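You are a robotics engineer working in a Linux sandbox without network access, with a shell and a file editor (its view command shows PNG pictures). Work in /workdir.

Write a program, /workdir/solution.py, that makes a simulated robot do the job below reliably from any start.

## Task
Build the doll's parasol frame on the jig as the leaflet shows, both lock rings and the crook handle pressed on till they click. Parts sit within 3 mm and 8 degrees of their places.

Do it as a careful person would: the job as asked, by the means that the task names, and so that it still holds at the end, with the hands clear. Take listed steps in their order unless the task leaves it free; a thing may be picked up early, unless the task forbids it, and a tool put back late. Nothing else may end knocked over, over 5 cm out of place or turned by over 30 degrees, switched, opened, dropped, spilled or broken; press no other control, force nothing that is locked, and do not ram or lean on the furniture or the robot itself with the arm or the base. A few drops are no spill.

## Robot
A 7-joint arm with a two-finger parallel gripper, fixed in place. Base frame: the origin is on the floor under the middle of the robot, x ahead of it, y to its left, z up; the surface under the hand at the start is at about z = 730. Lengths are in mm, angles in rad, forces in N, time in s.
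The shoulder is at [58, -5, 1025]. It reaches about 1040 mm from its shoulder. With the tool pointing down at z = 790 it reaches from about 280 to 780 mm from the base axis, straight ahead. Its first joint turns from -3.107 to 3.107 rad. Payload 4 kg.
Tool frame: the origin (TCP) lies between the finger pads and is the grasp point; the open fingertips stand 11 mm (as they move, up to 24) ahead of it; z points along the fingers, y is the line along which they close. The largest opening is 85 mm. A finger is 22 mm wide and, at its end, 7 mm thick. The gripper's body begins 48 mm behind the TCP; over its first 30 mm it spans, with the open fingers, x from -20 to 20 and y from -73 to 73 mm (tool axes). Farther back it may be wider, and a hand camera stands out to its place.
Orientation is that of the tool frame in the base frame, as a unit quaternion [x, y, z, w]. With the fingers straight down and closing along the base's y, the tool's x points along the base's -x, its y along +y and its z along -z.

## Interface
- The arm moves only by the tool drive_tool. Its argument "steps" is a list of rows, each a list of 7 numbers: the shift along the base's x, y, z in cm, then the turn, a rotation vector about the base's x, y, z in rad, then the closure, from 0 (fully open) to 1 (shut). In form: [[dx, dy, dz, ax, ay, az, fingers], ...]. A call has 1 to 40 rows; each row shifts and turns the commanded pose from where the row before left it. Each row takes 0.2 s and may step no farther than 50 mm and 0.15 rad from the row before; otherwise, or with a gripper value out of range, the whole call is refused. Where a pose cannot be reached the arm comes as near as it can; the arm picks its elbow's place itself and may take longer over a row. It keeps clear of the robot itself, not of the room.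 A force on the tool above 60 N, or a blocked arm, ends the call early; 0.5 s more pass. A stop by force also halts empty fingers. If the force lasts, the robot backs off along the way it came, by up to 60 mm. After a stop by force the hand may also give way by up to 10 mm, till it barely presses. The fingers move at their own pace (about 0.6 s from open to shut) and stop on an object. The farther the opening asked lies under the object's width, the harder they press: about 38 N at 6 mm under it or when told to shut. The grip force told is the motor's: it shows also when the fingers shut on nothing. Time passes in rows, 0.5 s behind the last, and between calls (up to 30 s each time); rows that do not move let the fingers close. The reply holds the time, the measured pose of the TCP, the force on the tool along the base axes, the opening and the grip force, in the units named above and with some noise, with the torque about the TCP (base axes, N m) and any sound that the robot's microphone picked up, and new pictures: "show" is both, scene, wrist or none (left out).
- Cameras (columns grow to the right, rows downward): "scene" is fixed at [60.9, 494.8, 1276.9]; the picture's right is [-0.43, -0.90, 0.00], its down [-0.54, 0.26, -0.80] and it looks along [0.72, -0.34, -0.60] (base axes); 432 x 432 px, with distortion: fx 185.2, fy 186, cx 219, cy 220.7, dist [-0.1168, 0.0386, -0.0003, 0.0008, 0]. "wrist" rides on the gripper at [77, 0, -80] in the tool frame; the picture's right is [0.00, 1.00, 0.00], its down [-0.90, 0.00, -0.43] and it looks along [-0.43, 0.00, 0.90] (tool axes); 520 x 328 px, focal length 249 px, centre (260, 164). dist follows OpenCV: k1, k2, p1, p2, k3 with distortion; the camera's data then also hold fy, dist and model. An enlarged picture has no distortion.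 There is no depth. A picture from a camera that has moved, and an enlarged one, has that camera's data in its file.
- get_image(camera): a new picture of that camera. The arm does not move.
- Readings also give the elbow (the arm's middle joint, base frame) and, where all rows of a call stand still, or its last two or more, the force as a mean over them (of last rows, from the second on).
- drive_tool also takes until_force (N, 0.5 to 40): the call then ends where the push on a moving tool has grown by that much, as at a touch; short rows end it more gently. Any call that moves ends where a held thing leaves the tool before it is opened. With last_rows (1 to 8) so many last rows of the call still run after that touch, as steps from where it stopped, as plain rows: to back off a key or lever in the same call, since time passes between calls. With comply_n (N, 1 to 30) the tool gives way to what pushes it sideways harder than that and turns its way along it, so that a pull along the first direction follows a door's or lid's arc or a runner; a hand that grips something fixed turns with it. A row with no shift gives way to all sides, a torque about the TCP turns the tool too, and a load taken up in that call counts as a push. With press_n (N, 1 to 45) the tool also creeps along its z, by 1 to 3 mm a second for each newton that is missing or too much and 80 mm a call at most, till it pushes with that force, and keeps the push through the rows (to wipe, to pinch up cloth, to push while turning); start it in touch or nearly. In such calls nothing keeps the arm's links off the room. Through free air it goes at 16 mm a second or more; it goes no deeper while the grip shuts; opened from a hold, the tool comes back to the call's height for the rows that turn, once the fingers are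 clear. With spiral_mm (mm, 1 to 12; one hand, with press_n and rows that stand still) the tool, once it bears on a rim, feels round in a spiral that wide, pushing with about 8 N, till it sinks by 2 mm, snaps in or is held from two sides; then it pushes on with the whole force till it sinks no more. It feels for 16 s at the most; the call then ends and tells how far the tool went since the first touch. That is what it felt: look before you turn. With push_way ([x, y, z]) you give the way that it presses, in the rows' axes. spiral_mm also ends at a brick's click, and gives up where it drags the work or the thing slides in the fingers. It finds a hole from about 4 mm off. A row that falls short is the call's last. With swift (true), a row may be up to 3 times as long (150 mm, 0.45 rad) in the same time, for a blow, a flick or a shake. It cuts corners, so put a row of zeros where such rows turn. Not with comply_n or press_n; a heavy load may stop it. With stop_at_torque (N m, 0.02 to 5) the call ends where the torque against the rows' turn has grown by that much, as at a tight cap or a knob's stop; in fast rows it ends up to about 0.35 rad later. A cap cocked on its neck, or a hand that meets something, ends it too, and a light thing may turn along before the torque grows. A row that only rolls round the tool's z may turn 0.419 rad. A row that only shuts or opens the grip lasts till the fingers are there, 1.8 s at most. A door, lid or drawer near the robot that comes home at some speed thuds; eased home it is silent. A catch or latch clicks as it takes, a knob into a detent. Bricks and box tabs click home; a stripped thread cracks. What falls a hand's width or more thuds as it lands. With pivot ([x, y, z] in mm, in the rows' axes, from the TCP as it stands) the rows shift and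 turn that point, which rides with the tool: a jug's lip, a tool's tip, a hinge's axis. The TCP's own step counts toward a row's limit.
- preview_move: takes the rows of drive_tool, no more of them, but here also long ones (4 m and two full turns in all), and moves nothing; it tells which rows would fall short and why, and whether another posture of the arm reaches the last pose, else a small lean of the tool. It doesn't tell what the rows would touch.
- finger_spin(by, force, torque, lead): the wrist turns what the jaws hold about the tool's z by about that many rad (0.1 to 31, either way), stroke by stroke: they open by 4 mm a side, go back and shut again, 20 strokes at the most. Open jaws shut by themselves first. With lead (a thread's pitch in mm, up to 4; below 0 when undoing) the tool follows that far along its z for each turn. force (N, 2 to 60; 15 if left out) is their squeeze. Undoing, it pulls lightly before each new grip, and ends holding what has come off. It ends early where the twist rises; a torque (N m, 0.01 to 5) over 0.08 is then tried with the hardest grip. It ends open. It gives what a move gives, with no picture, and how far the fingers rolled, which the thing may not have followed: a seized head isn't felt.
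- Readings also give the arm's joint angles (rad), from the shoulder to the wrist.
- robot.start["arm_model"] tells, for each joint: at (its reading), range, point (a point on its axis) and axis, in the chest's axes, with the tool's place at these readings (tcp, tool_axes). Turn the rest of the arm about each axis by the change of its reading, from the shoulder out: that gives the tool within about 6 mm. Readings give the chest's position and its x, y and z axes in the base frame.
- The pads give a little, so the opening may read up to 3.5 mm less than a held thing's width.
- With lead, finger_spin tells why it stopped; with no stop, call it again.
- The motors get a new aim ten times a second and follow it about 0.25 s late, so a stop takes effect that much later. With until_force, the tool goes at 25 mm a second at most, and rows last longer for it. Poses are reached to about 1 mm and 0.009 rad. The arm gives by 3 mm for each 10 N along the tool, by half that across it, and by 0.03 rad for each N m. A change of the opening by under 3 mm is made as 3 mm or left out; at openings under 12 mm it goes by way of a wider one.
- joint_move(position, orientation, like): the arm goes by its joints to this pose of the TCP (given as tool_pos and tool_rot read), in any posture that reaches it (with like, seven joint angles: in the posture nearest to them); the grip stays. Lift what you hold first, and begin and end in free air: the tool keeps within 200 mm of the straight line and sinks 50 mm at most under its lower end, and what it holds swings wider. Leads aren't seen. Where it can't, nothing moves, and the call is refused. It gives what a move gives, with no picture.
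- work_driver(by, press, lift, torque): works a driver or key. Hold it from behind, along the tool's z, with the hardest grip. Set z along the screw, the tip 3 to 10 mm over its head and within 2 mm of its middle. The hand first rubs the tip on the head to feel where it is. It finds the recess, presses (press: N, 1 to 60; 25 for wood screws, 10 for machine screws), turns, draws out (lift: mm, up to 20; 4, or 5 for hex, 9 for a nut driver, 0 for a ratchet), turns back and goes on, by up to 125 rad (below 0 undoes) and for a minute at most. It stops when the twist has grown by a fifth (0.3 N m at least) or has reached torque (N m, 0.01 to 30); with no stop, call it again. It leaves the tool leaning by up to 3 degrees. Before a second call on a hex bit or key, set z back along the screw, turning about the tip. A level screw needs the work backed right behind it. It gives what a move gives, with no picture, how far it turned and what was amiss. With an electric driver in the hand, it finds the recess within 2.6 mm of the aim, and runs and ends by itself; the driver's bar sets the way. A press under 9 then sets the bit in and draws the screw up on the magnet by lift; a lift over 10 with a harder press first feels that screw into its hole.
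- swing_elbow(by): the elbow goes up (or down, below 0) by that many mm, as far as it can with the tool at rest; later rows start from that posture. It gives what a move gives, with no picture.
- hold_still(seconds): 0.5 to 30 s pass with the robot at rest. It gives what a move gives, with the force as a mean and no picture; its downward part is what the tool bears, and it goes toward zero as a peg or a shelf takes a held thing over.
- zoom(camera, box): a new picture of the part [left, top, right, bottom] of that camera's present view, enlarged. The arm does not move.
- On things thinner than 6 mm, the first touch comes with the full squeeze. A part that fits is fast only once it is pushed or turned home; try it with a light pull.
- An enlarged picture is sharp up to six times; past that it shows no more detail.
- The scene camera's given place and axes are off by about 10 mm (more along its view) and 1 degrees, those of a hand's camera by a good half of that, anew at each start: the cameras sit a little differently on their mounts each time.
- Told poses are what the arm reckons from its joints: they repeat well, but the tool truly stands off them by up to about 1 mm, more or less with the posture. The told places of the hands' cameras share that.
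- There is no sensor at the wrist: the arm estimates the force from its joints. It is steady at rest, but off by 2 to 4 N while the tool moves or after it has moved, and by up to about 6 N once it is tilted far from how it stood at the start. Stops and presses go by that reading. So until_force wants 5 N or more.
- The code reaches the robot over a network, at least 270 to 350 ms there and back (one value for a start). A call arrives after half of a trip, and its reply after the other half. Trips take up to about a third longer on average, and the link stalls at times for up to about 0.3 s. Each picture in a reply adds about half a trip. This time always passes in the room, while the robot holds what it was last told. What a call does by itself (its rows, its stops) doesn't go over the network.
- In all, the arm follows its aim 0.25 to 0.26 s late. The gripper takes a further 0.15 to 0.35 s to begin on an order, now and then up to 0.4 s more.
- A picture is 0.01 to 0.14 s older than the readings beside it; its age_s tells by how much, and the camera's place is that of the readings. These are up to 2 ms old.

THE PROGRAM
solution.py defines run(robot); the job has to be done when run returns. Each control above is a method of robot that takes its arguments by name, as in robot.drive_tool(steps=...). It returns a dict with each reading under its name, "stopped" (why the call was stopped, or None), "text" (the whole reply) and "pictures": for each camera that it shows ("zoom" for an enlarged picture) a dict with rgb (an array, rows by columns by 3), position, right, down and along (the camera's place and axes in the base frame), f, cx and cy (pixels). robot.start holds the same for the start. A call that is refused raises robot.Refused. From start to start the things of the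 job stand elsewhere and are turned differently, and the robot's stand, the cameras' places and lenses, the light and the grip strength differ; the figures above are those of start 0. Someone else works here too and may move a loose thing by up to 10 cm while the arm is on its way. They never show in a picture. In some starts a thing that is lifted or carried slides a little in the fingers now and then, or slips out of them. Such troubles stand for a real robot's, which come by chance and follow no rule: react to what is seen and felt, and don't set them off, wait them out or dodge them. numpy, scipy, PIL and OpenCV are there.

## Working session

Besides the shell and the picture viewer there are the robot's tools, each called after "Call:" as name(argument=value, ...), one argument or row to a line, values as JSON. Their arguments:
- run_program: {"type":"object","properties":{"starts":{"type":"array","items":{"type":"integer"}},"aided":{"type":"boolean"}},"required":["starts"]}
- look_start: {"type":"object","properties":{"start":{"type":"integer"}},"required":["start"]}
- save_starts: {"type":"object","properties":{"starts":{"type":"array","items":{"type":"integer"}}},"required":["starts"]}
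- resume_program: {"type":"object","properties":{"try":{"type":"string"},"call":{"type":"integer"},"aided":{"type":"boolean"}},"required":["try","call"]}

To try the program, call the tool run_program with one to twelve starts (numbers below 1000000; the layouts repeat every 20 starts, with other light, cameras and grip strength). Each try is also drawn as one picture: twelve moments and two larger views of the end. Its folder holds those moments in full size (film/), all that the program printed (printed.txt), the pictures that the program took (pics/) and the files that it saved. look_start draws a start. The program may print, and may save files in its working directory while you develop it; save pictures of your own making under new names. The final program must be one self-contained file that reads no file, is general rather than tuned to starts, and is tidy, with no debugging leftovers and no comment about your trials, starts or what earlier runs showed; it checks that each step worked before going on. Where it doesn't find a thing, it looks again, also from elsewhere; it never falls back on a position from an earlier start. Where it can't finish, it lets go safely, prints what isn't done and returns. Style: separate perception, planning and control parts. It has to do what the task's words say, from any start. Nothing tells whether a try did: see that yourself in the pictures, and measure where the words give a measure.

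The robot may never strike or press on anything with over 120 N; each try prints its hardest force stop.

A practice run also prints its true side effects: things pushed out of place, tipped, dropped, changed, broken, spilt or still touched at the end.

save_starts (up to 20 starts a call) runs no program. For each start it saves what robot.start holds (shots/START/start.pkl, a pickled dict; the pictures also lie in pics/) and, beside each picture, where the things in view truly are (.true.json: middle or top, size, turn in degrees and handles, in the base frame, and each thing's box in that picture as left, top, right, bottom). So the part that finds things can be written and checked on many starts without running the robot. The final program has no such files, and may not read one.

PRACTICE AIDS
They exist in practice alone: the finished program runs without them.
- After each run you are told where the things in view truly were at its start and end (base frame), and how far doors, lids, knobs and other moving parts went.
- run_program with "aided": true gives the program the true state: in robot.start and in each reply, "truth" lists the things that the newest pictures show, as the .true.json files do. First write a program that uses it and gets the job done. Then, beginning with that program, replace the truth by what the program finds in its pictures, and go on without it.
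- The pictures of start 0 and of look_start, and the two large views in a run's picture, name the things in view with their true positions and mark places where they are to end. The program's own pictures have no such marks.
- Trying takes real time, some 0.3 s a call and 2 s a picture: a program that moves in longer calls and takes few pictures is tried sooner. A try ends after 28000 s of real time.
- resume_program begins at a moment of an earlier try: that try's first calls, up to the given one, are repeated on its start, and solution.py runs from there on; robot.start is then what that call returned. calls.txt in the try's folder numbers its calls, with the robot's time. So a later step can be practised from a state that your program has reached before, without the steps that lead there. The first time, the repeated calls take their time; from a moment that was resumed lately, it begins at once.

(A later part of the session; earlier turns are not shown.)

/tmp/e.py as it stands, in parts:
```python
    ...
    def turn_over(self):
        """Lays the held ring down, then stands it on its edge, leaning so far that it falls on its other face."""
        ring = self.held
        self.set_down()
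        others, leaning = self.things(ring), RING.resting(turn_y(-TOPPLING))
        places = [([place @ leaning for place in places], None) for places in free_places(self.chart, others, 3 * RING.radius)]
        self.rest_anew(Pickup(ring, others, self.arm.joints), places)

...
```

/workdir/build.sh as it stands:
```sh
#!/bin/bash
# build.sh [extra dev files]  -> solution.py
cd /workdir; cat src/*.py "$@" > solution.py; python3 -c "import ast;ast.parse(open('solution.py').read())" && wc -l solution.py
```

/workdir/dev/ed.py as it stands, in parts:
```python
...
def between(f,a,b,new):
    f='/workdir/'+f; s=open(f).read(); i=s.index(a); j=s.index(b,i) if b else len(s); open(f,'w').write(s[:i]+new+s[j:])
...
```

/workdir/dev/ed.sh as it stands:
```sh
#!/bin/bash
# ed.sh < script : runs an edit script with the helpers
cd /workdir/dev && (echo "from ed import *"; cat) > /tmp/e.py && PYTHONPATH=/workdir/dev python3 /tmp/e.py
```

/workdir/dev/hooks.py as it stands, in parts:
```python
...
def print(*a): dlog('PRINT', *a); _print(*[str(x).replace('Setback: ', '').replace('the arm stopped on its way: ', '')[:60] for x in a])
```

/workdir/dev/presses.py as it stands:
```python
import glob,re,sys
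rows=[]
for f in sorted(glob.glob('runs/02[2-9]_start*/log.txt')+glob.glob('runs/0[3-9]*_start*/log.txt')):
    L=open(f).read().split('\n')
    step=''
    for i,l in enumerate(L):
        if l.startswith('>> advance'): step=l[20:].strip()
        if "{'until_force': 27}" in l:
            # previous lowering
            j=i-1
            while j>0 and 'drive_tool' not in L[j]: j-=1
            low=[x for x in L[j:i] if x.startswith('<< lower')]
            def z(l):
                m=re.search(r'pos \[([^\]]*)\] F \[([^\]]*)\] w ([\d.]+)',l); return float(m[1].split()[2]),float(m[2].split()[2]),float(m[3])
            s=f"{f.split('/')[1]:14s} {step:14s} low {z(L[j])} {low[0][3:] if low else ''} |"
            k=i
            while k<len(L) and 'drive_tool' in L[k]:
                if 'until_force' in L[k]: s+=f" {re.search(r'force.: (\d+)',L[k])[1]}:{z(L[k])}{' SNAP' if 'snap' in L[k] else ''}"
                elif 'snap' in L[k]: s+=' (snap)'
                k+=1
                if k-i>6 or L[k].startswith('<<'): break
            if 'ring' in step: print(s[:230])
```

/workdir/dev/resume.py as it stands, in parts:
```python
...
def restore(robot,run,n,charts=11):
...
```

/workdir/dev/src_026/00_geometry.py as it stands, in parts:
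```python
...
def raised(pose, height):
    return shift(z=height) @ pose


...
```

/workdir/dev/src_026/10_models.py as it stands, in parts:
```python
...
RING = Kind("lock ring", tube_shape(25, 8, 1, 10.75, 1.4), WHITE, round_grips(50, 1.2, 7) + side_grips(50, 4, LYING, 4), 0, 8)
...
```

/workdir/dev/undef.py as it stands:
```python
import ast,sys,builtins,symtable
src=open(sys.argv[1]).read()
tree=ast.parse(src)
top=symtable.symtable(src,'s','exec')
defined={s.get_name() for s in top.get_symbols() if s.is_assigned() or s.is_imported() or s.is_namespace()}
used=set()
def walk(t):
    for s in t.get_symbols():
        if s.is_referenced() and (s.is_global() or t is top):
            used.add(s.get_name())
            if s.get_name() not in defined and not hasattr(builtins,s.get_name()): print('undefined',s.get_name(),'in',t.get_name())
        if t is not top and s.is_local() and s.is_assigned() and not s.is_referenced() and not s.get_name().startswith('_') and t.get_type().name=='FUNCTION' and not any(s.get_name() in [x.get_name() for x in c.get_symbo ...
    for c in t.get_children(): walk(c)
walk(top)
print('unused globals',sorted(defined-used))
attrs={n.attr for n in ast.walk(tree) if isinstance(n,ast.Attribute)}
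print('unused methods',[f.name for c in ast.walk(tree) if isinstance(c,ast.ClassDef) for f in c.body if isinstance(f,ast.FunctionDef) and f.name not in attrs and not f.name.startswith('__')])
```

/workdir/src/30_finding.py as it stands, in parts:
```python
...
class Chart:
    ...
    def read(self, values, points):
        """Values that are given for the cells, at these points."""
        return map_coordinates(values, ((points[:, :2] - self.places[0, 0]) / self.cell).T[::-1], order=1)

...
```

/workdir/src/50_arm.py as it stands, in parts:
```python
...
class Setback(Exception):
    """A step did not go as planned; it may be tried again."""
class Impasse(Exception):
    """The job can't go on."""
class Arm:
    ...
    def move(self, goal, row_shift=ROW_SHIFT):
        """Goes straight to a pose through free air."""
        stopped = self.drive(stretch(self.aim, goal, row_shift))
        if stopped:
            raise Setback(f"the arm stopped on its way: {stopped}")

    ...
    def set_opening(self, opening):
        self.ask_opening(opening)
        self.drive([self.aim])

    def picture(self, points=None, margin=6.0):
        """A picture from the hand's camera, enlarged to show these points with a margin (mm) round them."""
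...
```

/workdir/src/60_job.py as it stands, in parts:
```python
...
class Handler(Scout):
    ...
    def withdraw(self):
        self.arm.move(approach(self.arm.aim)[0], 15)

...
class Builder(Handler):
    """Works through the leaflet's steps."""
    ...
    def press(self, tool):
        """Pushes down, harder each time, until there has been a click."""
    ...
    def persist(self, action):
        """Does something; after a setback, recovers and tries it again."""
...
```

```bash
cd /workdir && cat src/50_arm.py src/55_scout.py; cat dev/resume.py dev/r1.py
```

```text
# ======================================================================================
# Control: the arm, its gripper and its camera
# ======================================================================================

class Setback(Exception):
    """A step did not go as planned; it may be tried again."""


class Impasse(Exception):
    """The job can't go on."""


class Arm:
    def __init__(self, robot):
        self.robot = robot
        self.lens = Lens()
        self.asked_opening = MAX_OPENING
        self.clicked = False
        self._note(robot.start)
        self.aim = self.pose
        self.lens.note(self.pose, robot.start["pictures"]["wrist"])

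    def _note(self, reply):
        self.reply = reply
        self.pose = shift(*reply["tool_pos"])
        self.pose[:3, :3] = Rotation.from_quat(reply["tool_rot"]).as_matrix()
        self.joints = np.array(reply["joint angles"], float)
        self.opening = float(reply["width"])
        sounds = [line for line in reply.get("text", "").splitlines() if line.startswith("heard")]
        self.clicked |= any("snap" in sound or "click" in sound for sound in sounds)

    def _call(self, control, **arguments):
        try:
            self._note(control(**arguments))
        except self.robot.Refused as refusal:
            raise Setback(f"the robot refused a move: {refusal}") from None

    def drive(self, path, **options):
        """Drives a row to each pose of the path. Returns why it stopped short, if it did."""
        closure = float(1 - self.asked_opening / MAX_OPENING)
        for first in range(0, len(path), 40):
            rows, last = [], self.aim
            for pose in path[first:first + 40]:
                turning = rotation_vector(pose[:3, :3] @ last[:3, :3].T)
                rows.append([*map(float, (pose[:3, 3] - last[:3, 3]) / 10), *map(float, turning), closure])
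                last = pose
            self._call(self.robot.drive_tool, steps=rows, **options)
            if self.reply["stopped"] or "out of reach" in self.reply["text"]:
                self.aim = self.pose
                return self.reply["stopped"] or "out of reach"
            self.aim = last
        return None

    def move(self, goal, row_shift=ROW_SHIFT):
        """Goes straight to a pose through free air."""
        stopped = self.drive(stretch(self.aim, goal, row_shift))
        if stopped:
            raise Setback(f"the arm stopped on its way: {stopped}")

    def follow(self, route):
        """Goes along a route. Tells whether it got through; it doesn't if the robot refuses the change of posture."""
        stopped = self.drive(route.first)
        if route.swap and not stopped:
            pose, like = route.swap
            quaternion = Rotation.from_matrix(pose[:3, :3]).as_quat()
            try:
                self._note(self.robot.joint_move(position=pose[:3, 3].tolist(), orientation=quaternion.tolist(), like=like.tolist()))
            except self.robot.Refused:
                return False
            stopped = self.reply["stopped"]
            self.aim = self.pose if stopped else pose
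            stopped = stopped or self.drive(route.last)
        if stopped:
            raise Setback(f"the arm stopped on its way: {stopped}")
        return True

    def centre_elbow(self, allowed):
        """Swings the elbow up if it stands farther out to a side than allowed."""
        if elbow_offset(*forward(self.joints[None])[::2])[0] > allowed:
            self._call(self.robot.swing_elbow, by=300)

    def ask_opening(self, opening):
        """Has the fingers go to this opening during the next rows."""
        self.asked_opening = min(opening, MAX_OPENING)

    def set_opening(self, opening):
        self.ask_opening(opening)
        self.drive([self.aim])

    def picture(self, points=None, margin=6.0):
        """A picture from the hand's camera, enlarged to show these points with a margin (mm) round them."""
        box = None if points is None else self._box(np.atleast_2d(points), margin)
        reply = self.robot.get_image(camera="wrist") if box is None else self.robot.zoom(camera="wrist", box=box)
        picture = reply["pictures"]["wrist" if box is None else "zoom"]
        self.lens.note(self.pose, picture)
        view = View(picture, self.lens, self.opening)
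        drift = twist_between(self.aim, view.tool)
        if norm(drift[:3]) < 3:
            self.aim = nudged(self.aim, 0.5 * drift)
        return view

    def _box(self, points, margin):
        whole = self.robot.start["pictures"]["wrist"]
        size = np.array(whole["rgb"].shape[1::-1], float)
        local = apply(inverse(self.aim @ self.lens.told @ self.lens.pose), points)
        depth = np.maximum(local[:, 2:], 30)
        pixels = [whole["cx"], whole["cy"]] + whole["f"] * local[:, :2] / depth
        low = np.clip((pixels - margin * whole["f"] / depth).min(0), 0, size)
        high = np.clip((pixels + margin * whole["f"] / depth).max(0), 0, size)
        share = max(((high - low) / size).max() / 1.1, 1 / 6.6)
        if share > 0.85:
            return None
        corner = np.clip((low + high - share * size) / 2, 0, (1 - share) * size)
        return [int(value) for value in (*corner, *(corner + share * size))]


# ======================================================================================
# Control: looking round
# ======================================================================================

KIT = {NOTCH: 1, RUNNER: 1, CUP: 1, RING: 2, SLEEVE: 1, COLLAR: 1, CROOK: 1, RIB: 6, STRETCHER: 6}
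WORKSPACE = (np.array([300.0, 200.0]), 850, 5)


class Scout:
    """Moves the hand's camera about, and keeps what is known of the things."""

    def __init__(self, arm):
        self.arm = arm
        self.fixtures, self.parts = {}, []
        self.chart, self.overviews = None, 0
        self.done, self.last_seen = {}, None

    @property
    def held(self):
        return next((part for part in self.parts if part.in_hand), None)

    @property
    def jig(self):
        return self.fixtures[JIG]

    def things(self, without=None):
        return [body for body in [*self.fixtures.values(), *self.parts] if body is not without and not body.in_hand]

    def carried(self):
        opening = self.arm.opening if self.held else max(self.arm.opening, self.arm.asked_opening)
        return hand_bodies(opening) + [self.held] * (self.held is not None)

    def reach(self, work):
        """Goes round all known things to the first of these tool poses, in a posture fit for them all, if there is a way."""
        arm, obstacles, may_swap = self.arm, Obstacles(self.things()), True
        for allowed, rise in ((130, 0), (30, 0), (30, 60)):
            clear = way_out(arm.aim, obstacles, self.carried())
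            clear = raised(clear, rise * (clear[2, 3] < TABLE_Z + 300))
            if clear[2, 3] > arm.aim[2, 3] + 1:
                arm.move(clear, 10)
            arm.centre_elbow(allowed)
            route = RoutePlanner(arm.aim, arm.joints, work, obstacles, self.carried(), self.chart).best(may_swap)
            if route and arm.follow(route):
                return True
            may_swap = route is None
        return False

    def travel(self, work):
        if not self.reach(work):
            raise Setback("there is no free route")

    def look(self, points, distance, elevation, side=None, avoid=(), margin=6.0):
        """Goes to see the points from a free viewpoint."""
        points = np.atleast_2d(points)
        middle = (points.min(0) + points.max(0)) / 2
        for _ in range(3):
            pose = plan_view(middle, distance, elevation, Obstacles(self.things()), self.arm.joints, self.carried(), side, avoid)
            if pose is None:
                break
            if self.reach([pose]):
                return self.arm.picture(points, margin)
            avoid = [*avoid, bearing(apply(pose, NOMINAL_MOUNT[:3, 3]) - middle)]
        raise Setback("there is no free viewpoint")

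    def look_round(self, points, distance, elevations, margin, shunned=()):
        """Views of the points from different sides, and if possible not from the shunned ones."""
        views, middle = [], np.atleast_2d(points).mean(0)
        for elevation in elevations:
            taken = [bearing(view.eye - middle) for view in views]
            views.append(self.look(points, distance, elevation * DEG, avoid=[*taken, *shunned], margin=margin))
        return views

    def overview(self):
        """Charts the table from a fan of high viewpoints, each time from other ones."""
        if not self.held:
            self.arm.ask_opening(MAX_OPENING)
        wider, radius = 12 * (self.overviews % 4), (540, 470, 600)[self.overviews % 3]
        self.overviews += 1
        sides = np.arange(-42 - wider, 110 + wider, 25) * DEG
        if self.chart is not None and JIG in self.fixtures:
            table = self.chart.places[self.chart.table > 0]
            sides = [side for side in sides if norm(table - 600 * heading(side)[:2]).min() < 60]
        if bearing(self.arm.aim[:3, 3]) > np.mean(sides):
            sides = sides[::-1]
        views = []
        for side in sides:
            self.travel([shift(*(radius * heading(side) + (TABLE_Z + 420) * UP)) @ tool_axes(side + np.pi / 2, -25 * DEG)])
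            views.append(self.arm.picture())
        self.arm.lens.balance(views)
        self.chart = Chart(views, *WORKSPACE)

    def survey(self):
        """Finds the fixtures and all parts."""
        for attempt in range(4):
            self.overview()
            found = {fixture: self.chart.find_fixture(fixture) for fixture in FIXTURES}
            found = {fixture: Body(fixture.shape, pose) for fixture, (score, pose) in found.items() if score > FIXTURE_SCORE}
            if len(found) == len(FIXTURES) or (attempt and {JIG, BOARD, RACK} <= set(found)):
                break
        else:
            raise Impasse("the jig, the board or the rack is nowhere to be seen")
        self.fixtures, self.parts = found, []
        views = self.calibrate()
        for fixture in (BOARD, RACK):
            views.append(self.measure(fixture))
            self.parts += [Part(kind.shape, found[fixture].pose @ place, kind=kind) for kind, place in fixture.holds]
        if LEAFLET in found:
            found[LEAFLET].slack = (12, 20, 0, 0, 0, 0.04)
            fit(self.chart.views, [found[LEAFLET]], reach=10)
        self.jig.pose = self.jig.pose @ turn_z(SIXTH * round(wrap(yaw_of(found[BOARD].pose) - yaw_of(self.jig.pose)) / SIXTH))
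        self.chart = Chart(self.chart.views + views, *WORKSPACE)
        self.search(self.chart, 2)
        for _ in range(2):
            self.find_missing()

    def calibrate(self):
        """Finds the jig's exact pose, and how the camera truly sits on the hand."""
        self.jig.slack, lens_slack = (6, 6, 0, 0, 0, 0.04), [6, 6, 10, 0.012, 0.012, 0.012]
        fit(self.chart.views, [self.jig], reach=7, lens_slack=lens_slack, wobble=0.4)
        centre = apply(self.jig.pose, [0, 0, 110])
        views = [self.look(centre, distance, elevation * DEG, bearing(centre) + turned, margin=200)
                 for turned, distance, elevation in ((-2, 200, 52), (-0.9, 290, 62), (0.4, 190, 72), (1.9, 200, 48))]
        fit(views, [self.jig], reach=10, lens_slack=lens_slack, wobble=0.4)
        if self.jig.score < FIXTURE_SCORE:
            raise Setback("the jig doesn't look as it should")
        return views

    def measure(self, fixture):
        """Finds the exact pose of the board or the rack, and which way round it stands with its load of parts."""
        body = self.fixtures[fixture]
        slab = Body(Shape().prism(fixture.patch, 0, fixture.level), body.pose, (6, 6, 0, 0, 0, 0.04))
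        fit(self.chart.views, [slab], self.things(body), 6)
        loaded = Body(Shape().add(fixture.shape, np.eye(4)), slab.pose, (2, 2, 0, 0, 0, 0.01))
        for kind, place in fixture.holds:
            loaded.shape.add(kind.shape, place)
        view = self.look(apply(slab.pose, fixture.patch), 330, 80 * DEG, margin=50)
        best_fit([view], loaded, [slab.pose, slab.pose @ turn_z(np.pi)], self.things(body), 4)
        body.pose = loaded.pose
        return view

    def track_jig(self):
        """Looks at the jig and follows it, with all that is on it, if it has been pushed. Returns views lined up with it."""
        views = self.look_round(apply(self.jig.pose, [0, 0, 50]), 250, (68, 68), 150)
        others = [*self.things(self.jig), *filter(None, [self.held])]
        seen = Body(JIG.shape, self.jig.pose, (5, 5, 0, 0, 0, 0.04))
        fit(views, [seen], others, 8, wobble=0.3)
        if seen.score < FIXTURE_SCORE:
            pose = Chart(views, self.jig.pose[:3, 3], 330, 4).find_fixture(JIG)[1]
            seen.pose = pose @ turn_z(SIXTH * round(wrap(yaw_of(self.jig.pose) - yaw_of(pose)) / SIXTH))
            fit(views, [seen], others, 8, wobble=0.3)
        if seen.score < FIXTURE_SCORE:
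            raise Setback("the jig isn't to be seen")
        if np.max(np.divide(gap(seen.pose, self.jig.pose), (1.1, 0.008))) > 1:
            motion = seen.pose @ inverse(self.jig.pose)
            for body in (self.jig, *self.done.values()):
                body.pose = motion @ body.pose
        fit(views, [Body(JIG.shape, self.jig.pose)], others, 3, wobble=0.7)
        return views

    def missing(self):
        return [kind for kind, count in KIT.items() for _ in range(count - sum(part.kind is kind for part in self.parts))]

    def forget(self, part):
        self.last_seen = apply(self.arm.pose @ part.pose if part.in_hand else part.pose, part.kind.middle)
        self.parts.remove(part)
        self.done = {step: other for step, other in self.done.items() if other is not part}

    def find_missing(self, near=None):
        """Finds the parts whose places aren't known: first round a given place, then all over the table."""
        if near is not None and self.missing():
            near = np.r_[near[:2], TABLE_Z + 30]
            views = self.look_round(near, 270, (70, 66, 66), 300)
            self.review(views)
            self.search(Chart(views, near, 260, 3), 2, near)
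        if self.missing():
            self.overview()
            self.search(self.chart, min(self.overviews, 4), near)

    def search(self, chart, tries, near=None):
        """Looks closely at the places where the chart shows the colours of missing parts."""
        for kind in self.missing():
            known = self.parts + [body for fixture, body in self.fixtures.items() if fixture is LEAFLET]
            clues = [clues_in(view, kind, known, self.chart.table_in(view)) for view in chart.views]
            spots = chart.spots(kind, clues)
            if near is not None:
                spots.sort(key=lambda spot: -spot[0] / (1 + (norm(spot[1][:2] - near[:2]) / 300) ** 2))
            for _, place in spots[:tries]:
                if self.identify(kind, find_bar(kind, chart.views, clues, place) if isinstance(kind, Rod) else place[None]):
                    break

    def look_closely(self, kind, points, margin, count, earlier=()):
        """Close views of a part at these points (its middle, or a rod's two ends), from other sides than the earlier ones."""
        shunned = [bearing(view.eye - points.mean(0)) for view in earlier]
        if isinstance(kind, Rod):
            shunned += [bearing(points[0] - points[1]), bearing(points[1] - points[0])]
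            return self.look_round(points, 150 + 0.6 * kind.radius, (60, 60)[:count], margin, shunned)
        return self.look_round(points, 150 + 1.5 * kind.radius, (70, 60)[-count:], 1.3 * kind.radius + margin, shunned)

    def identify(self, kind, points):
        """Looks closely at these points; if such a part lies there, it is added to the known ones."""
        try:
            views = self.look_closely(kind, points, 22, 2)
            part = locate(kind, views, points.mean(0), self.things())
            if part:
                views += self.look_closely(kind, apply(part.pose, kind.marks), 16, 1, views)
                part = polish(part, views, self.things())
        except Setback:
            return False
        return self.admit(part)

    def admit(self, part):
        """Adds a part that has been seen to the known ones, unless it is one of them."""
        if part is None or any(other.kind is part.kind and apart(part.kind, part.pose, other.pose) < 3 for other in self.parts):
            return False
        self.parts.append(replace(part, stray=True))
        return True

    def unsecured(self):
        """The parts that a knock may shift: the loose ones, and the rods that no lock ring holds yet."""
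        rings = sum(step.kind is RING for step in self.done)
        return [part for part in self.parts if part not in self.done.values() or part.kind in (RIB, STRETCHER)[rings:]]

    def shows(self, views, part, pose):
        """Whether the views show the part in this pose. Also gives the pose in which it fits them best."""
        kind = part.kind
        seen = Part(part.shape, pose, slack_for(kind, (1, 1, 1.5, 0.02, 0.6 / kind.radius, 1.2 / kind.radius)), kind=kind)
        return judge(seen, views, self.things(part), 2) > kind.agreement and apart(kind, seen.pose, pose) < 3.5, seen.pose

    def review(self, views):
        """Looks closely at the unsecured parts that these views don't show where they are thought to be."""
        for part in self.unsecured():
            points = apply(part.pose, part.kind.paint[0][1])
            good = [view for view in views if view.scale_at(part.middle) > 0.7
                    and np.mean(view.frames(view.project(points)) & ~view.hidden(points, self.things(part))) > 0.6]
            if good and not self.shows(good, part, part.pose)[0]:
                self.recheck(part)

    def examine(self, part, likely):
        """The part as close views show it at or near its pose, if they do. A likely pose is kept unless they speak against it."""
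        views = self.look_closely(part.kind, apply(part.pose, part.kind.marks), 16, 2)
        return part if likely and self.shows(views, part, part.pose)[0] else polish(part, views, self.things(part))

    def recheck(self, part):
        """Tells whether close views show a part in its known pose. If not, it is taken for loose or for missing."""
        seen = self.examine(part, part in self.done.values())
        if seen and apart(part.kind, seen.pose, part.pose) < 3.5:
            return True
        self.forget(part)
        self.admit(seen)
        return False


# ---------------- dev resume ----------------
import glob
_SH={f.name:f for f in FIXTURES}
_KI={k.name.replace(' ',''):k for k in KIT}
def _load(run,n):
    d=pickle.load(open('/workdir/runs/%s/v%03d.pkl'%(run,n),'rb')); d['rgb']=cv2.imdecode(d['png'],1); return d
def restore(robot,run,n,charts=11):
    d=_load(run,n)
    if 'wrist' not in robot.start.get('pictures',{}):
        robot.start.setdefault('pictures',{}).update(robot.get_image(camera='wrist')['pictures'])
    if 'tool_pos' not in robot.start or 'joint angles' not in robot.start:
        robot.start.update({k:v for k,v in robot.hold_still(seconds=0.5).items() if k!='pictures'})
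    B=Builder(Arm(robot)); L=B.arm.lens; L.pose,L.told_places,L.table_tone=d['lens'][0],[d['lens'][1]]*15,d['lens'][2]
    B.arm.asked_opening=d['asked']
    if d['grip']: B.grip=Grip(d['grip'][0],d['grip'][1],0,d['grip'][2]); B.dithers=iter(DITHER)
    for a,p,h,pl in d['state']:
        if a in _SH: B.fixtures[_SH[a]]=Body(_SH[a].shape,p)
        else:
            B.parts.append(Part(_KI[a].shape,p,in_hand=h,kind=_KI[a]))
            if pl is not None: B.done[LEAFLET_STEPS[pl]]=B.parts[-1]
    B.chart=Chart([View(_load(run,k),L,85) for k in range(1,charts+1)],*WORKSPACE)
    B.survey=lambda:None
    return B


def run(robot):
    B=restore(robot,'027_start18',61)
    for p in B.parts:
        if p.kind is RING and p.pose[1,3]<-300: p.stray=True
    for _ in range(1): B.persist(B.advance)
```

```bash
cd /workdir && python3 - <<'E'
import re
s=open('dev/presses.py').read().replace("if 'ring' in step","if 'crook' in step")
exec(s)
E
cat > dev/r1.py <<'E'


def _truth(arm, names=('notch','lock ring')):
    r=arm.robot.get_image(camera='scene')
    for t in r['truth']:
        if any(n in str(t.get('name')) for n in names): print('TRUTH',{k:(np.round(v,1).tolist() if not isinstance(v,str) else v) for k,v in t.items() if k in ('name','middle','tilt','turn')})

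def run(robot):
    B=restore(robot,'027_start18',61)
    for p in B.parts:
        if p.kind is RING and p.pose[1,3]<-300: p.stray=True
    old=Builder.back_out
    def back_out(self,step,tool):
        arm=self.arm
        arm.picture(); _truth(arm)
        arm.set_opening(self.grip.opening); _truth(arm)
        arm.set_opening(0)
        arm.move(raised(tool,10),3)
        print('F',robot.hold_still(seconds=1)['force'])
        arm.picture(); _truth(arm)
        r=robot.get_image(camera='wrist')
        if any('notch' in t['name'] and t['middle'][2]>780 for t in r['truth']+robot.get_image(camera='scene')['truth']):
            arm.move(tool,3); arm.set_opening(self.grip.opening); self.withdraw(); raise Impasse('came along')
        old(self,step,tool) if False else None
        arm.move(raised(tool,step.height),10)
        self.turn_over()
        _truth(arm)
        raise Setback('turned')
    Builder.back_out=back_out
    try: B.persist(B.advance)
    except Impasse as e: print(e)
E
./build.sh dev/hooks.py dev/resume.py dev/r1.py
```

```text
022_start0     = 19 crook handle low (972.3, 4.1, 13.2) lower ended 0.7 [] | 27:(970.8, 1.7, 13.2) SNAP
022_start1     = 19 crook handle low (972.7, 4.5, 13.1) lower ended -0.1 [] | 27:(971.5, 22.4, 13.1) SNAP
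022_start10    = 19 crook handle low (972.0, 1.5, 13.1) lower ended 0.1 [] | 27:(970.6, 23.8, 13.1) SNAP
022_start17    = 19 crook handle low (972.1, 3.6, 13.2) lower ended -0.1 [] | 27:(971.1, 1.1, 13.2) SNAP
022_start2     = 19 crook handle low (972.5, 2.4, 13.1) lower ended 0.3 [] | 27:(971.0, 24.9, 13.1) SNAP
022_start7     = 19 crook handle low (972.3, 1.8, 13.3) lower ended 0.2 [] | 27:(970.5, 22.8, 13.3) SNAP
025_start11    = 19 crook handle low (972.9, 2.5, 13.2) lower ended 0.5 [] | 27:(971.5, 23.5, 13.2) SNAP
025_start4     = 19 crook handle low (971.9, 5.4, 13.2) lower ended 0.3 [] | 27:(969.3, 27.6, 13.2) SNAP
025_start5     = 19 crook handle low (972.2, 4.7, 13.1) lower ended 0.3 [] | 27:(970.7, 27.2, 13.1) SNAP
025_start6     = 19 crook handle low (971.9, 2.0, 13.2) lower ended 0.4 [] | 27:(971.4, 23.9, 13.2) (snap)
025_start9     = 19 crook handle low (962.3, 6.2, 13.3) lower ended 0.3 [] | 27:(960.1, 28.1, 13.3) SNAP
026_start12    = 19 crook handle low (972.8, 3.8, 13.3) lower ended 0.7 [] | 27:(971.0, 24.2, 13.3) SNAP
026_start13    = 19 crook handle low (972.5, 3.2, 13.2) lower ended 0.3 [] | 27:(970.9, 26.7, 13.2) SNAP
026_start14    = 19 crook handle low (972.5, 3.1, 13.3) lower ended 0.5 [] | 27:(970.2, 25.4, 13.3) SNAP
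026_start16    = 19 crook handle low (972.0, 0.9, 13.2) lower ended -0.0 [] | 27:(971.5, 22.3, 13.2) 34:(970.3, 23.5, 13.2) SNAP
026_start19    = 19 crook handle low (971.8, 3.9, 13.1) lower ended 0.4 [] | 27:(970.3, 25.4, 13.1) SNAP
027_start0     = 19 crook handle low (971.9, 1.9, 13.2) lower ended 0.1 [] | 27:(970.5, 0.0, 13.2) SNAP
027_start10    = 19 crook handle low (971.6, 2.3, 13.1) lower ended -0.0 [] | 27:(969.4, 23.7, 13.1) SNAP
027_start12    = 19 crook handle low (972.5, 3.8, 13.3) lower ended 0.4 [] | 27:(970.9, 24.8, 13.3) SNAP
027_start18    = 19 crook handle low (972.6, 3.1, 13.2) lower ended 0.5 [] | 27:(971.1, 24.0, 13.2) SNAP
027_start3     = 19 crook handle low (972.8, 2.8, 13.1) lower ended 0.1 [] | 27:(971.4, 22.5, 13.1) SNAP
027_start7     = 19 crook handle low (973.2, 2.8, 13.3) lower ended -0.7 [] | 27:(972.3, 24.6, 13.3) SNAP
2795 solution.py
```

Call:
resume_program(
  try="027_start18",
  call=211,
  aided=true,
)

```text
start 18: the program crashed; ended at 607 s after 32 calls; force stops 0; side effects: frame ring0 is still touched; picture: runs/030_start18/film.png
truly, at the start (base frame, mm): short black notch middle [492.0, -73.0, 754.0], turned -90.0 degrees; yellow stop sleeve middle [632.0, -73.0, 753.0], turned -90.0 degrees; tall green runner middle [429.0, -160.0, 758.0], turned 47.0 degrees; gold tip cup middle [529.0, -276.0, 736.0], turned -96.0 degrees; long bamboo rib middle [615.0, 585.0, 760.0], turned 2.0 degrees; long bamboo rib middle [616.0, 551.0, 760.0], turned 2.0 degrees; red stretcher middle [478.0, 546.0, 755.0], turned 2.0 degrees; long bamboo rib middle [618.0, 517.0, 760.0], turned 2.0 degrees; red stretcher middle [479.0, 512.0, 755.0], turned 2.0 degrees; long bamboo rib middle [619.0, 483.0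, 760.0], turned 2.0 degrees; red stretcher middle [480.0, 478.0, 755.0], turned 2.0 degrees; long bamboo rib middle [620.0, 449.0, 760.0], turned 2.0 degrees; red stretcher middle [481.0, 444.0, 755.0], turned 2.0 degrees; long bamboo rib middle [621.0, 415.0, 760.0], turned 2.0 degrees; red stretcher middle [483.0, 410.0, 755.0], turned 2.0 degrees; white lock ring middle [562.0, -73.0, 752.0], turned -90.0 degrees
truly, at the end (base frame, mm): short black notch middle [602.0, 170.0, 776.0], turned -90.0 degrees; yellow stop sleeve middle [632.0, -73.0, 753.0], turned -90.0 degrees; tall green runner middle [429.0, -160.0, 758.0], turned 47.0 degrees; gold tip cup middle [529.0, -276.0, 736.0], turned -96.0 degrees; long bamboo rib middle [526.0, 127.0, 778.0], turned -150.0 degrees; long bamboo rib middle [526.0, 214.0, 778.0], turned 150.0 degrees; long bamboo rib middle [602.0, 259.0, 778.0], turned 90.0 degrees; long bamboo rib middle [678.0, 213.0, 778.0], turned 30.0 degrees; long bamboo rib middle [678.0, 127.0, 778.0], turned -30.0 degrees; long bamboo rib middle [602.0, 82.0, 778.0], turned -90.0 degrees; white lock ring middle [602.0, 171.0, 792.0], turned 5.0 degrees; white lock ring middle [562.0, -157.0, 752.0], turned -90.0 degrees; crook handle middle [702.0, -165.0, 774.0], turned -90.0 degrees; blue frame jig middle [602.0, 170.0, 830.0], turned -90.0 degrees; hub board middle [597.0, -115.0, 743.0], turned -90.0 degrees; rib board middle [570.0, 498.0, 743.0], turned -88.0 degrees
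TRUTH {'name': 'short black notch', 'tilt': 1}
TRUTH {'name': 'white lock ring', 'tilt': 179}
TRUTH {'name': 'white lock ring', 'tilt': 0}
TRUTH {'name': 'short black notch', 'tilt': 0}
TRUTH {'name': 'white lock ring', 'tilt': 180}
TRUTH {'name': 'white lock ring', 'tilt': 0}
F [2.1, -0.5, -1.6]
TRUTH {'name': 'short black notch', 'tilt': 0}
TRUTH {'name': 'white lock ring', 'tilt': 180}
TRUTH {'name': 'white lock ring', 'tilt': 0}
Traceback (most recent call last):
  File "solution.py", line 2794, in run
    try: B.persist(B.advance)
         ~~~~~~~~~^^^^^^^^^^^
  File "solution.py", line 2587, in persist
    return action()
  File "solution.py", line 2722, in g
    try: r = f(self, *a, **kw)
             ~^^^^^^^^^^^^^^^^
  File "solution.py", line 2558, in advance
    self.put(step)
    ~~~~~~~~^^^^^^
  File "solution.py", line 2722, in g
    try: r = f(self, *a, **kw)
             ~^^^^^^^^^^^^^^^^
  File "solution.py", line 2479, in put
    self.back_out(step, tool)
    ~~~~~~~~~~~~~^^^^^^^^^^^^
  File "solution.py", line 2786, in back_out
    if any('notch' in t['name'] and t['middle'][2]>780 for t in r['truth']+robot.get_image(camera='scene')['truth']):
       ~~~^^^^^^^^^^^^^^^^^^^^^^^^^^^^^^^^^^^^^^^^^^^^^^^^^^^^^^^^^^^^^^^^^^^^^^^^^^^^^^^^^^^^^^^^^^^^^^^^^^^^^^^^^^
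  File "solution.py", line 2786, in <genexpr>
    if any('notch' in t['name'] and t['middle'][2]>780 for t in r['truth']+robot.get_image(camera='scene')['truth']):
                                    ~^^^^^^^^^^
KeyError: 'middle'
```

```bash
cd /workdir && dev/ed.sh <<'E'
between(J,'    def back_out(self, step, tool):','    def press(self, tool):','''    def back_out(self, step, tool):
        """Lifts a part that hasn't been seated. A lock ring looks the same either way up, but catches only one way;
        it is gripped anew first, since the press may have pushed the fingers down over the hub."""
        arm = self.arm
        upside_down = step.kind is RING and arm.pose[2, 3] < tool[2, 3] + 1.8
        if upside_down:
            arm.set_opening(self.grip.opening)
            arm.set_opening(0)
        arm.move(raised(tool, step.height), 10)
        if upside_down:
            self.turn_over()
            raise Setback("the lock ring went home without a click")

''')
E
sed -n '/def back_out/,/def check_place/p' src/60_job.py
cat > dev/r1.py <<'E'


def run(robot):
    B=restore(robot,'027_start18',61)
    for p in B.parts:
        if p.kind is RING and p.pose[1,3]<-300: p.stray=True
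    try: B.persist(B.advance)
    except Impasse as e: print(e)
E
./build.sh dev/hooks.py dev/resume.py dev/r1.py
```

```text
    def back_out(self, step, tool):
        """Lifts a part that hasn't been seated. A lock ring looks the same either way up, but catches only one way;
        it is gripped anew first, since the press may have pushed the fingers down over the hub."""
        arm = self.arm
        upside_down = step.kind is RING and arm.pose[2, 3] < tool[2, 3] + 1.8
        if upside_down:
            arm.set_opening(self.grip.opening)
            arm.set_opening(0)
        arm.move(raised(tool, step.height), 10)
        if upside_down:
            self.turn_over()
            raise Setback("the lock ring went home without a click")

    def press(self, tool):
        """Pushes down, harder each time, until there has been a click."""
        arm = self.arm
        for force in (27, 34, 40):
            arm.drive([raised(tool, -depth) for depth in np.arange(1, force / ARM_STIFFNESS + 3, 1.5)], until_force=force)
            arm.drive(along([arm.aim, tool], 5)[1:] + [tool])
            if arm.clicked:
                return True
        self.check_hold()
        return False

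    def check_place(self, step, offset):
2777 solution.py
```

Call:
resume_program(
  try="027_start18",
  call=211,
  aided=true,
)

```text
start 18: the program ran to its end; ended at 727 s after 72 calls; force stops 0; side effects: none; picture: runs/031_start18/film.png
truly, at the start (base frame, mm): short black notch middle [492.0, -73.0, 754.0], turned -90.0 degrees; yellow stop sleeve middle [632.0, -73.0, 753.0], turned -90.0 degrees; tall green runner middle [429.0, -160.0, 758.0], turned 47.0 degrees; gold tip cup middle [529.0, -276.0, 736.0], turned -96.0 degrees; long bamboo rib middle [615.0, 585.0, 760.0], turned 2.0 degrees; long bamboo rib middle [616.0, 551.0, 760.0], turned 2.0 degrees; red stretcher middle [478.0, 546.0, 755.0], turned 2.0 degrees; long bamboo rib middle [618.0, 517.0, 760.0], turned 2.0 degrees; red stretcher middle [479.0, 512.0, 755.0], turned 2.0 degrees; long bamboo rib middle [619.0, 483.0, 760.0], turned 2.0 degrees; red stretcher middle [480.0, 478.0, 755.0], turned 2.0 degrees; long bamboo rib middle [620.0, 449.0, 760.0], turned 2.0 degrees; red stretcher middle [481.0, 444.0, 755.0], turned 2.0 degrees; long bamboo rib middle [621.0, 415.0, 760.0], turned 2.0 degrees; red stretcher middle [483.0, 410.0, 755.0], turned 2.0 degrees; white lock ring middle [562.0, -73.0, 752.0], turned -90.0 degrees
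truly, at the end (base frame, mm): short black notch middle [602.0, 170.0, 776.0], turned -90.0 degrees; yellow stop sleeve middle [632.0, -73.0, 753.0], turned -90.0 degrees; tall green runner middle [429.0, -160.0, 758.0], turned 47.0 degrees; gold tip cup middle [529.0, -276.0, 736.0], turned -96.0 degrees; red collar middle [702.0, -73.0, 751.0], turned -90.0 degrees; long bamboo rib middle [525.0, 127.0, 778.0], turned -150.0 degrees; long bamboo rib middle [527.0, 214.0, 778.0], turned 150.0 degrees; long bamboo rib middle [603.0, 259.0, 778.0], turned 90.0 degrees; long bamboo rib middle [677.0, 213.0, 778.0], turned 30.0 degrees; long bamboo rib middle [678.0, 126.0, 778.0], turned -30.0 degrees; long bamboo rib middle [602.0, 83.0, 778.0], turned -90.0 degrees; white lock ring middle [602.0, 170.0, 783.0], turned 39.0 degrees; white lock ring middle [562.0, -157.0, 752.0], turned -90.0 degrees; crook handle middle [702.0, -165.0, 774.0], turned -90.0 degrees; blue frame jig middle [602.0, 170.0, 830.0], turned -90.0 degrees; hub board middle [597.0, -115.0, 743.0], turned -90.0 degrees
the lock ring went home without a click
```

```bash
cd /workdir && sed -n 28,140p runs/031_start18/log.txt | cut -c1-190
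```

```text
    in hand off grip [ 0.13 -0.08 -0.62 -0.04  0.04  0.  ]
  #13 569.8s drive_tool2 up0  pos [596.4 175.3 961.3] F [ 1.5 -0.3  0.4] w 50.1  
  #14 578.5s drive_tool39 up-5 {'until_force': 8.0} pos [597.4 175.7 803.2] F [ 1.7 -0.7  4.3] w 50.1  
<< lower ended 0.4 False
  #15 581.7s drive_tool12 up1 {'until_force': 27} pos [597.8 175.4 800. ] F [-3.6 -1.8 24. ] w 50.1  
  #16 583.6s drive_tool5 up18  pos [597.1 175.2 802.8] F [ 2.  -0.5 -2.3] w 49.5  
  #17 587.2s drive_tool14 up-1 {'until_force': 34} pos [597.6 175.6 799.4] F [-7.1 -2.6 27. ] w 49.5  
  #18 589.3s drive_tool6 up21  pos [597.4 174.6 802.5] F [ 5.  -1.6 -4.2] w 49.5  
  #19 593.5s drive_tool17 up-1 {'until_force': 40} pos [597.8 175.2 795.7] F [-6.5 -3.6 28.4] w 49.5  
  #20 595.6s drive_tool6 up25  pos [597.8 175.3 802.7] F [ 4.1 -1.2 -2.7] w 49.5  
<< press ended 0.0 False
  #21 597.0s drive_tool1 up0  pos [596.6 174.7 803.3] F [ 1.5  0.1 -1.2] w 62.1  
  #22 599.4s drive_tool1 up0  pos [596.7 174.7 803.3] F [ 1.6  0.2 -1.1] w 49.5  
  #23 603.8s drive_tool18 up158  pos [597.1 175.6 962.6] F [ 2.9  0.1 -2.2] w 49.5  
>> turn_over 
>> set_down 
  #24 613.1s drive_tool40 up59  pos [ 504.8 -368.7  780.5] F [ 4.4 -0.7  0.6] w 49.5  
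  pic5 #25 zoom 5.0 view-aim [0.25 0.03 1.25] q [-0.2   1.06  0.23  1.34  0.66  1.03  0.95]
  best follow_in_hand lockring 0.85 d [ 1.2  -0.09 -0.71  0.01 -0.08  0.  ] | 0.85 0.85 0.23 0.85 0.85
fit11 sight lockring 0.85 d [ 1.14 -0.09 -0.72  0.01 -0.06  0.  ] jig 0.00 d [0. 0. 0. 0. 0. 0.]
    in hand off grip [ 1.14 -0.09 -0.72  0.01 -0.06  0.  ]
  #26 615.6s drive_tool2 up0  pos [ 504.  -369.8  781.1] F [ 4.3 -0.6  0. ] w 49.5  
  #27 618.4s drive_tool10 up-5 {'until_force': 8.0} pos [ 504.9 -370.3  754.9] F [ 4.  -0.7  3.2] w 49.5  
<< lower ended 0.1 False
>> release at [ 500. -375.  730.] up [0. 0. 1.] tool z [-0.35 -0.6  -0.72]
  #28 619.7s drive_tool2 up2  pos [ 504.6 -369.9  755.2] F [ 4.  -0.7  0.6] w 49.5  
  #29 621.1s drive_tool1 up0  pos [ 504.6 -369.8  755. ] F [ 3.6 -0.6  0.6] w 61.5  
  #30 623.0s drive_tool5 up38  pos [ 504.5 -369.8  793.5] F [ 2.7 -0.5  0. ] w 62.1  
>> take lock ring at [ 500. -375.  734.] up [0. 0. 1.] w 50.0 at [ 8.  0. 24.] z [-0.69 -0.   -0.72] cost 2.5 waycost 0.3
  #31 624.6s drive_tool2 up-0  pos [ 505.2 -368.8  792.2] F [ 2.8 -0.7  0.4] w 61.5  
  pic6 #32 zoom 4.4 view-aim [ 0.5  -0.24  0.1 ] q [-0.21  1.04  0.22  1.33  0.66  1.05  0.97]
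fit12 take lockring True d [ 0.55 -0.65 -0.06 -0.07 -0.05 -0.  ] | 1.00
  #33 626.5s drive_tool2 up-0  pos [ 505.7 -368.2  792.5] F [ 3.2 -1.2  0.2] w 62.1  
  #34 629.1s drive_tool9 up-5 {'until_force': 8.0} pos [ 505.6 -369.1  755. ] F [ 3.1 -0.4  1.9] w 61.5  
  #35 631.3s drive_tool1 up0  pos [ 505.6 -369.   755.2] F [ 3.2 -0.5  1.8] w 49.5  
  #36 633.4s drive_tool6 up38  pos [ 505.6 -368.7  792.8] F [ 3.  -0.9 -0.4] w 49.5  
>> set_down 
  #37 637.9s drive_tool16 up-0  pos [ 477.5 -391.4  783.9] F [-0.3 -1.9 -1.1] w 49.5  
  pic7 #38 zoom 5.0 view-aim [ 0.34 -0.09  1.47] q [-1.63  1.32 -0.79  1.4  -0.33  0.85  2.04]
  best follow_in_hand lockring 0.77 d [-0.12 -0.04 -1.24  0.05 -0.12  0.  ] | 0.77 0.77 0.25 0.77 0.77
fit13 sight lockring 0.77 d [-0.08 -0.03 -1.23  0.06 -0.12  0.  ] jig 0.00 d [0. 0. 0. 0. 0. 0.]
    in hand off grip [-0.08 -0.03 -1.23  0.06 -0.12  0.  ]
  #39 640.2s drive_tool2 up0  pos [ 475.9 -391.9  784.5] F [-0.1 -2.  -1. ] w 49.5  
  #40 643.3s drive_tool11 up-5 {'until_force': 8.0} pos [ 476.4 -392.2  758. ] F [-2.  -1.   4.6] w 49.5  
<< lower ended 0.0 False
>> release at [ 498. -378.  756.] up [ 0.97  0.   -0.22] tool z [ 0.74  0.43 -0.52]
  #41 644.5s drive_tool2 up2  pos [ 475.3 -391.8  758.3] F [-1.4 -1.8  0.7] w 49.5  
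  #42 646.0s drive_tool1 up0  pos [ 475.3 -391.7  758.2] F [-1.5 -1.7  0.2] w 61.5  
  #43 647.9s drive_tool5 up38  pos [ 475.6 -391.8  796.6] F [-1.5 -0.6 -2.6] w 61.5  
>> forget lock ring [ 495. -380.  755.]
>> identify lock ring [[495.0, -380.0, 755.0]]
  #44 650.7s swing_elbow {'by': 300} pos [ 476.3 -391.5  796.7] F [-1.  -1.2 -1.1] w 61.5  out of reach, approached as far as the arm can: row 1
  #45 655.0s drive_tool12 up64  pos [ 489.4 -400.2  860. ] F [ 1.1 -1.5  0.3] w 61.5  
  pic8 #46 zoom 2.6 view-aim [-0.69  0.69  0.06] q [-0.47  0.81  0.44  1.3  -0.26  1.04  2.21]
  #47 659.4s drive_tool14 up2  pos [ 493.8 -380.1  862.7] F [ 0.3 -0.4 -0.4] w 61.5  
  pic9 #48 zoom 2.6 view-aim [0.5  0.07 0.48] q [-0.39  1.07  0.78  0.89 -0.5   1.59  0.7 ]
fit14 locate lock ring FOUND mid [ 478.34 -388.83  734.28] up [-0.01  0.01  1.  ] cpu 1.2 | 1.08/0.75/0* 1.08/0.75/0 1.07/0.75/0 1.07/0.75/0 1.07/0.75/0 1.07/0.75/0
  #49 665.0s drive_tool14 up-1  pos [ 479.8 -387.7  841.7] F [ 0.1 -0.6 -0.4] w 61.5  
  pic10 #50 zoom 2.9 view-aim [ 0.41 -0.47  0.47] q [-0.48  1.06  0.94  1.14 -0.95  1.55 -0.47]
fit15 polish lock ring FOUND mid [ 478.38 -388.78  734.12] up [0. 0. 1.] moved 0 cpu 1.0 | 1.03/0.77 rival
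!! put: the lock ring went home without a click
PRINT Setback: the lock ring went home without a click
>> recover 
  #51 668.5s drive_tool5 up30  pos [ 479.2 -387.8  871.7] F [-0.9 -1.7 -0.7] w 61.5  
>> advance ========== 7 lock ring
>> inspect 
>> track_jig 
  #52 673.3s drive_tool15 up72  pos [604.5 164.4 944.5] F [ 0.  -2.3 -0.5] w 61.5  
  pic11 #53 zoom 1.4 view-aim [0.74 0.23 1.09] q [ 0.67  0.84  0.99  1.21 -0.8   1.49 -1.06]
  #54 677.7s drive_tool14 up-0  pos [607.8 171.2 944.4] F [-0.3 -1.4  0.2] w 61.5  
  pic12 #55 zoom 1.4 view-aim [-0.07 -0.49  1.05] q [ 0.57  0.88  0.69  0.96 -0.48  1.59  0.25]
fit16 track_jig jig 0.75 d [-0.33  0.02  0.    0.    0.    0.  ]
fit17 track_jig jig 0.76 d [0. 0. 0. 0. 0. 0.]
fit18 review rib worth 0.98 edge 0.85 d [-0.32  0.02  0.15 -0.19 -0.21 -0.05]
fit19 review rib worth 1.09 edge 0.82 d [-0.64  0.06  0.04 -0.12 -0.35 -0.07]
fit20 review rib worth 1.12 edge 0.84 d [-1.51 -0.44 -0.48  0.39 -0.33  0.03]
fit21 review rib worth 1.13 edge 0.84 d [ 0.16 -0.16 -0.46  1.99 -0.22 -0.07]
fit22 review rib worth 1.02 edge 0.75 d [-0.9  -0.05 -0.4  -0.21 -0.25 -0.1 ]
fit23 review rib worth 1.14 edge 0.85 d [-0.19 -1.11 -0.55 -1.45 -0.34  0.15]
>> take lock ring at [ 478. -389.  734.] up [0. 0. 1.] w 50.0 at [ 8.  0. 24.] z [-0.69 -0.   -0.72] cost 2.5 waycost 0.7
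  #56 686.3s drive_tool24 up26  pos [ 483.6 -383.3  792.1] F [ 2.2 -1.8  1.1] w 61.5  
  pic13 #57 zoom 4.4 view-aim [ 0.44 -0.51 -0.01] q [0.01 1.1  0.7  1.43 0.2  0.84 1.32]
fit24 take lockring True d [-0.22 -0.07 -0.31 -0.33 -0.15  0.  ] | 1.09
  #58 688.2s drive_tool2 up-0  pos [ 483.4 -383.3  792.4] F [ 2.2 -1.5 -0.1] w 61.5  
  #59 690.8s drive_tool9 up-5 {'until_force': 8.0} pos [ 483.2 -383.4  754.3] F [ 2.2 -0.9  0.2] w 61.5  
  #60 693.0s drive_tool1 up0  pos [ 483.3 -383.3  754.7] F [ 2.1 -1.   0.2] w 50.1  
  #61 695.0s drive_tool6 up38  pos [ 482.9 -383.1  793.3] F [ 2.4 -0.3 -0.2] w 50.1  
  #62 704.9s drive_tool40 up228  pos [598.  176.3 962. ] F [ 2.6 -0.3 -0.2] w 50.1  
  pic14 #63 zoom 4.8 view-aim [-0.13 -0.84  1.54] q [0.97 0.78 0.52 1.33 0.45 1.18 1.33]
  best follow_in_hand lockring 0.81 d [ 0.08 -0.11 -0.87 -0.1  -0.03  0.  ] | 0.81 0.81 0.25 0.81 0.81
fit25 sight lockring 0.81 d [ 0.09 -0.11 -0.87 -0.1  -0.03  0.  ] jig 0.78 d [-0.17  0.08 -0.13  0.    0.    0.  ]
    in hand off grip [ 0.09 -0.11 -0.87 -0.1  -0.03  0.  ]
  #64 707.2s drive_tool2 up0  pos [598.4 176.4 962.3] F [ 2.4 -0.2 -0.4] w 50.1  
  #65 715.8s drive_tool39 up-5 {'until_force': 8.0} pos [598.5 176.5 804.4] F [0.9 0.2 6.5] w 50.1  
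<< lower ended 1.1 False
  #66 719.1s drive_tool12 up1 {'until_force': 27} pos [598.6 177.1 801.1] F [-5.  -2.  27.5] w 50.1  heard: snap
  #67 720.9s drive_tool5 up18  pos [598.4 176.6 803.2] F [ 2.7 -0.8 -0.7] w 50.1  
<< press ended 1.0 True
>> release at [602. 171. 778.] up [0. 0. 1.] tool z [ 0.35 -0.6  -0.72]
  #68 722.0s drive_tool1 up0  pos [598.3 177.  803.8] F [ 2.4 -1.1 -0.5] w 50.1  
  #69 723.5s drive_tool1 up0  pos [598.3 177.  803.8] F [ 2.3 -1.1  0. ] w 61.5  
  #70 726.0s drive_tool5 up38  pos [598.1 177.1 841. ] F [ 1.8 -1.1 -1.8] w 61.5  
  pic15 #71 zoom 4.8 view-aim [ 0.04 -0.39 -0.2 ] q [0.98 0.96 0.51 1.42 0.42 0.97 1.19]
fit26 check_place lockring worth 1.09 edge 0.78 d [-0.03 -0.08  0.36 -0.15 -0.    0.  ]
<< advance cpu 4.3
```

```bash
cd /workdir && ./build.sh dev/hooks.py && python3 dev/undef.py solution.py | grep -v "unused local"; rm -rf dev/src_031; cp -r src dev/src_031; df -h /workdir | tail -1; du -sh runs
```

```text
2744 solution.py
unused globals ['re', 'run']
unused methods []
/dev/vda        252G  4.4G   77G   6% /
2.9G	runs
```

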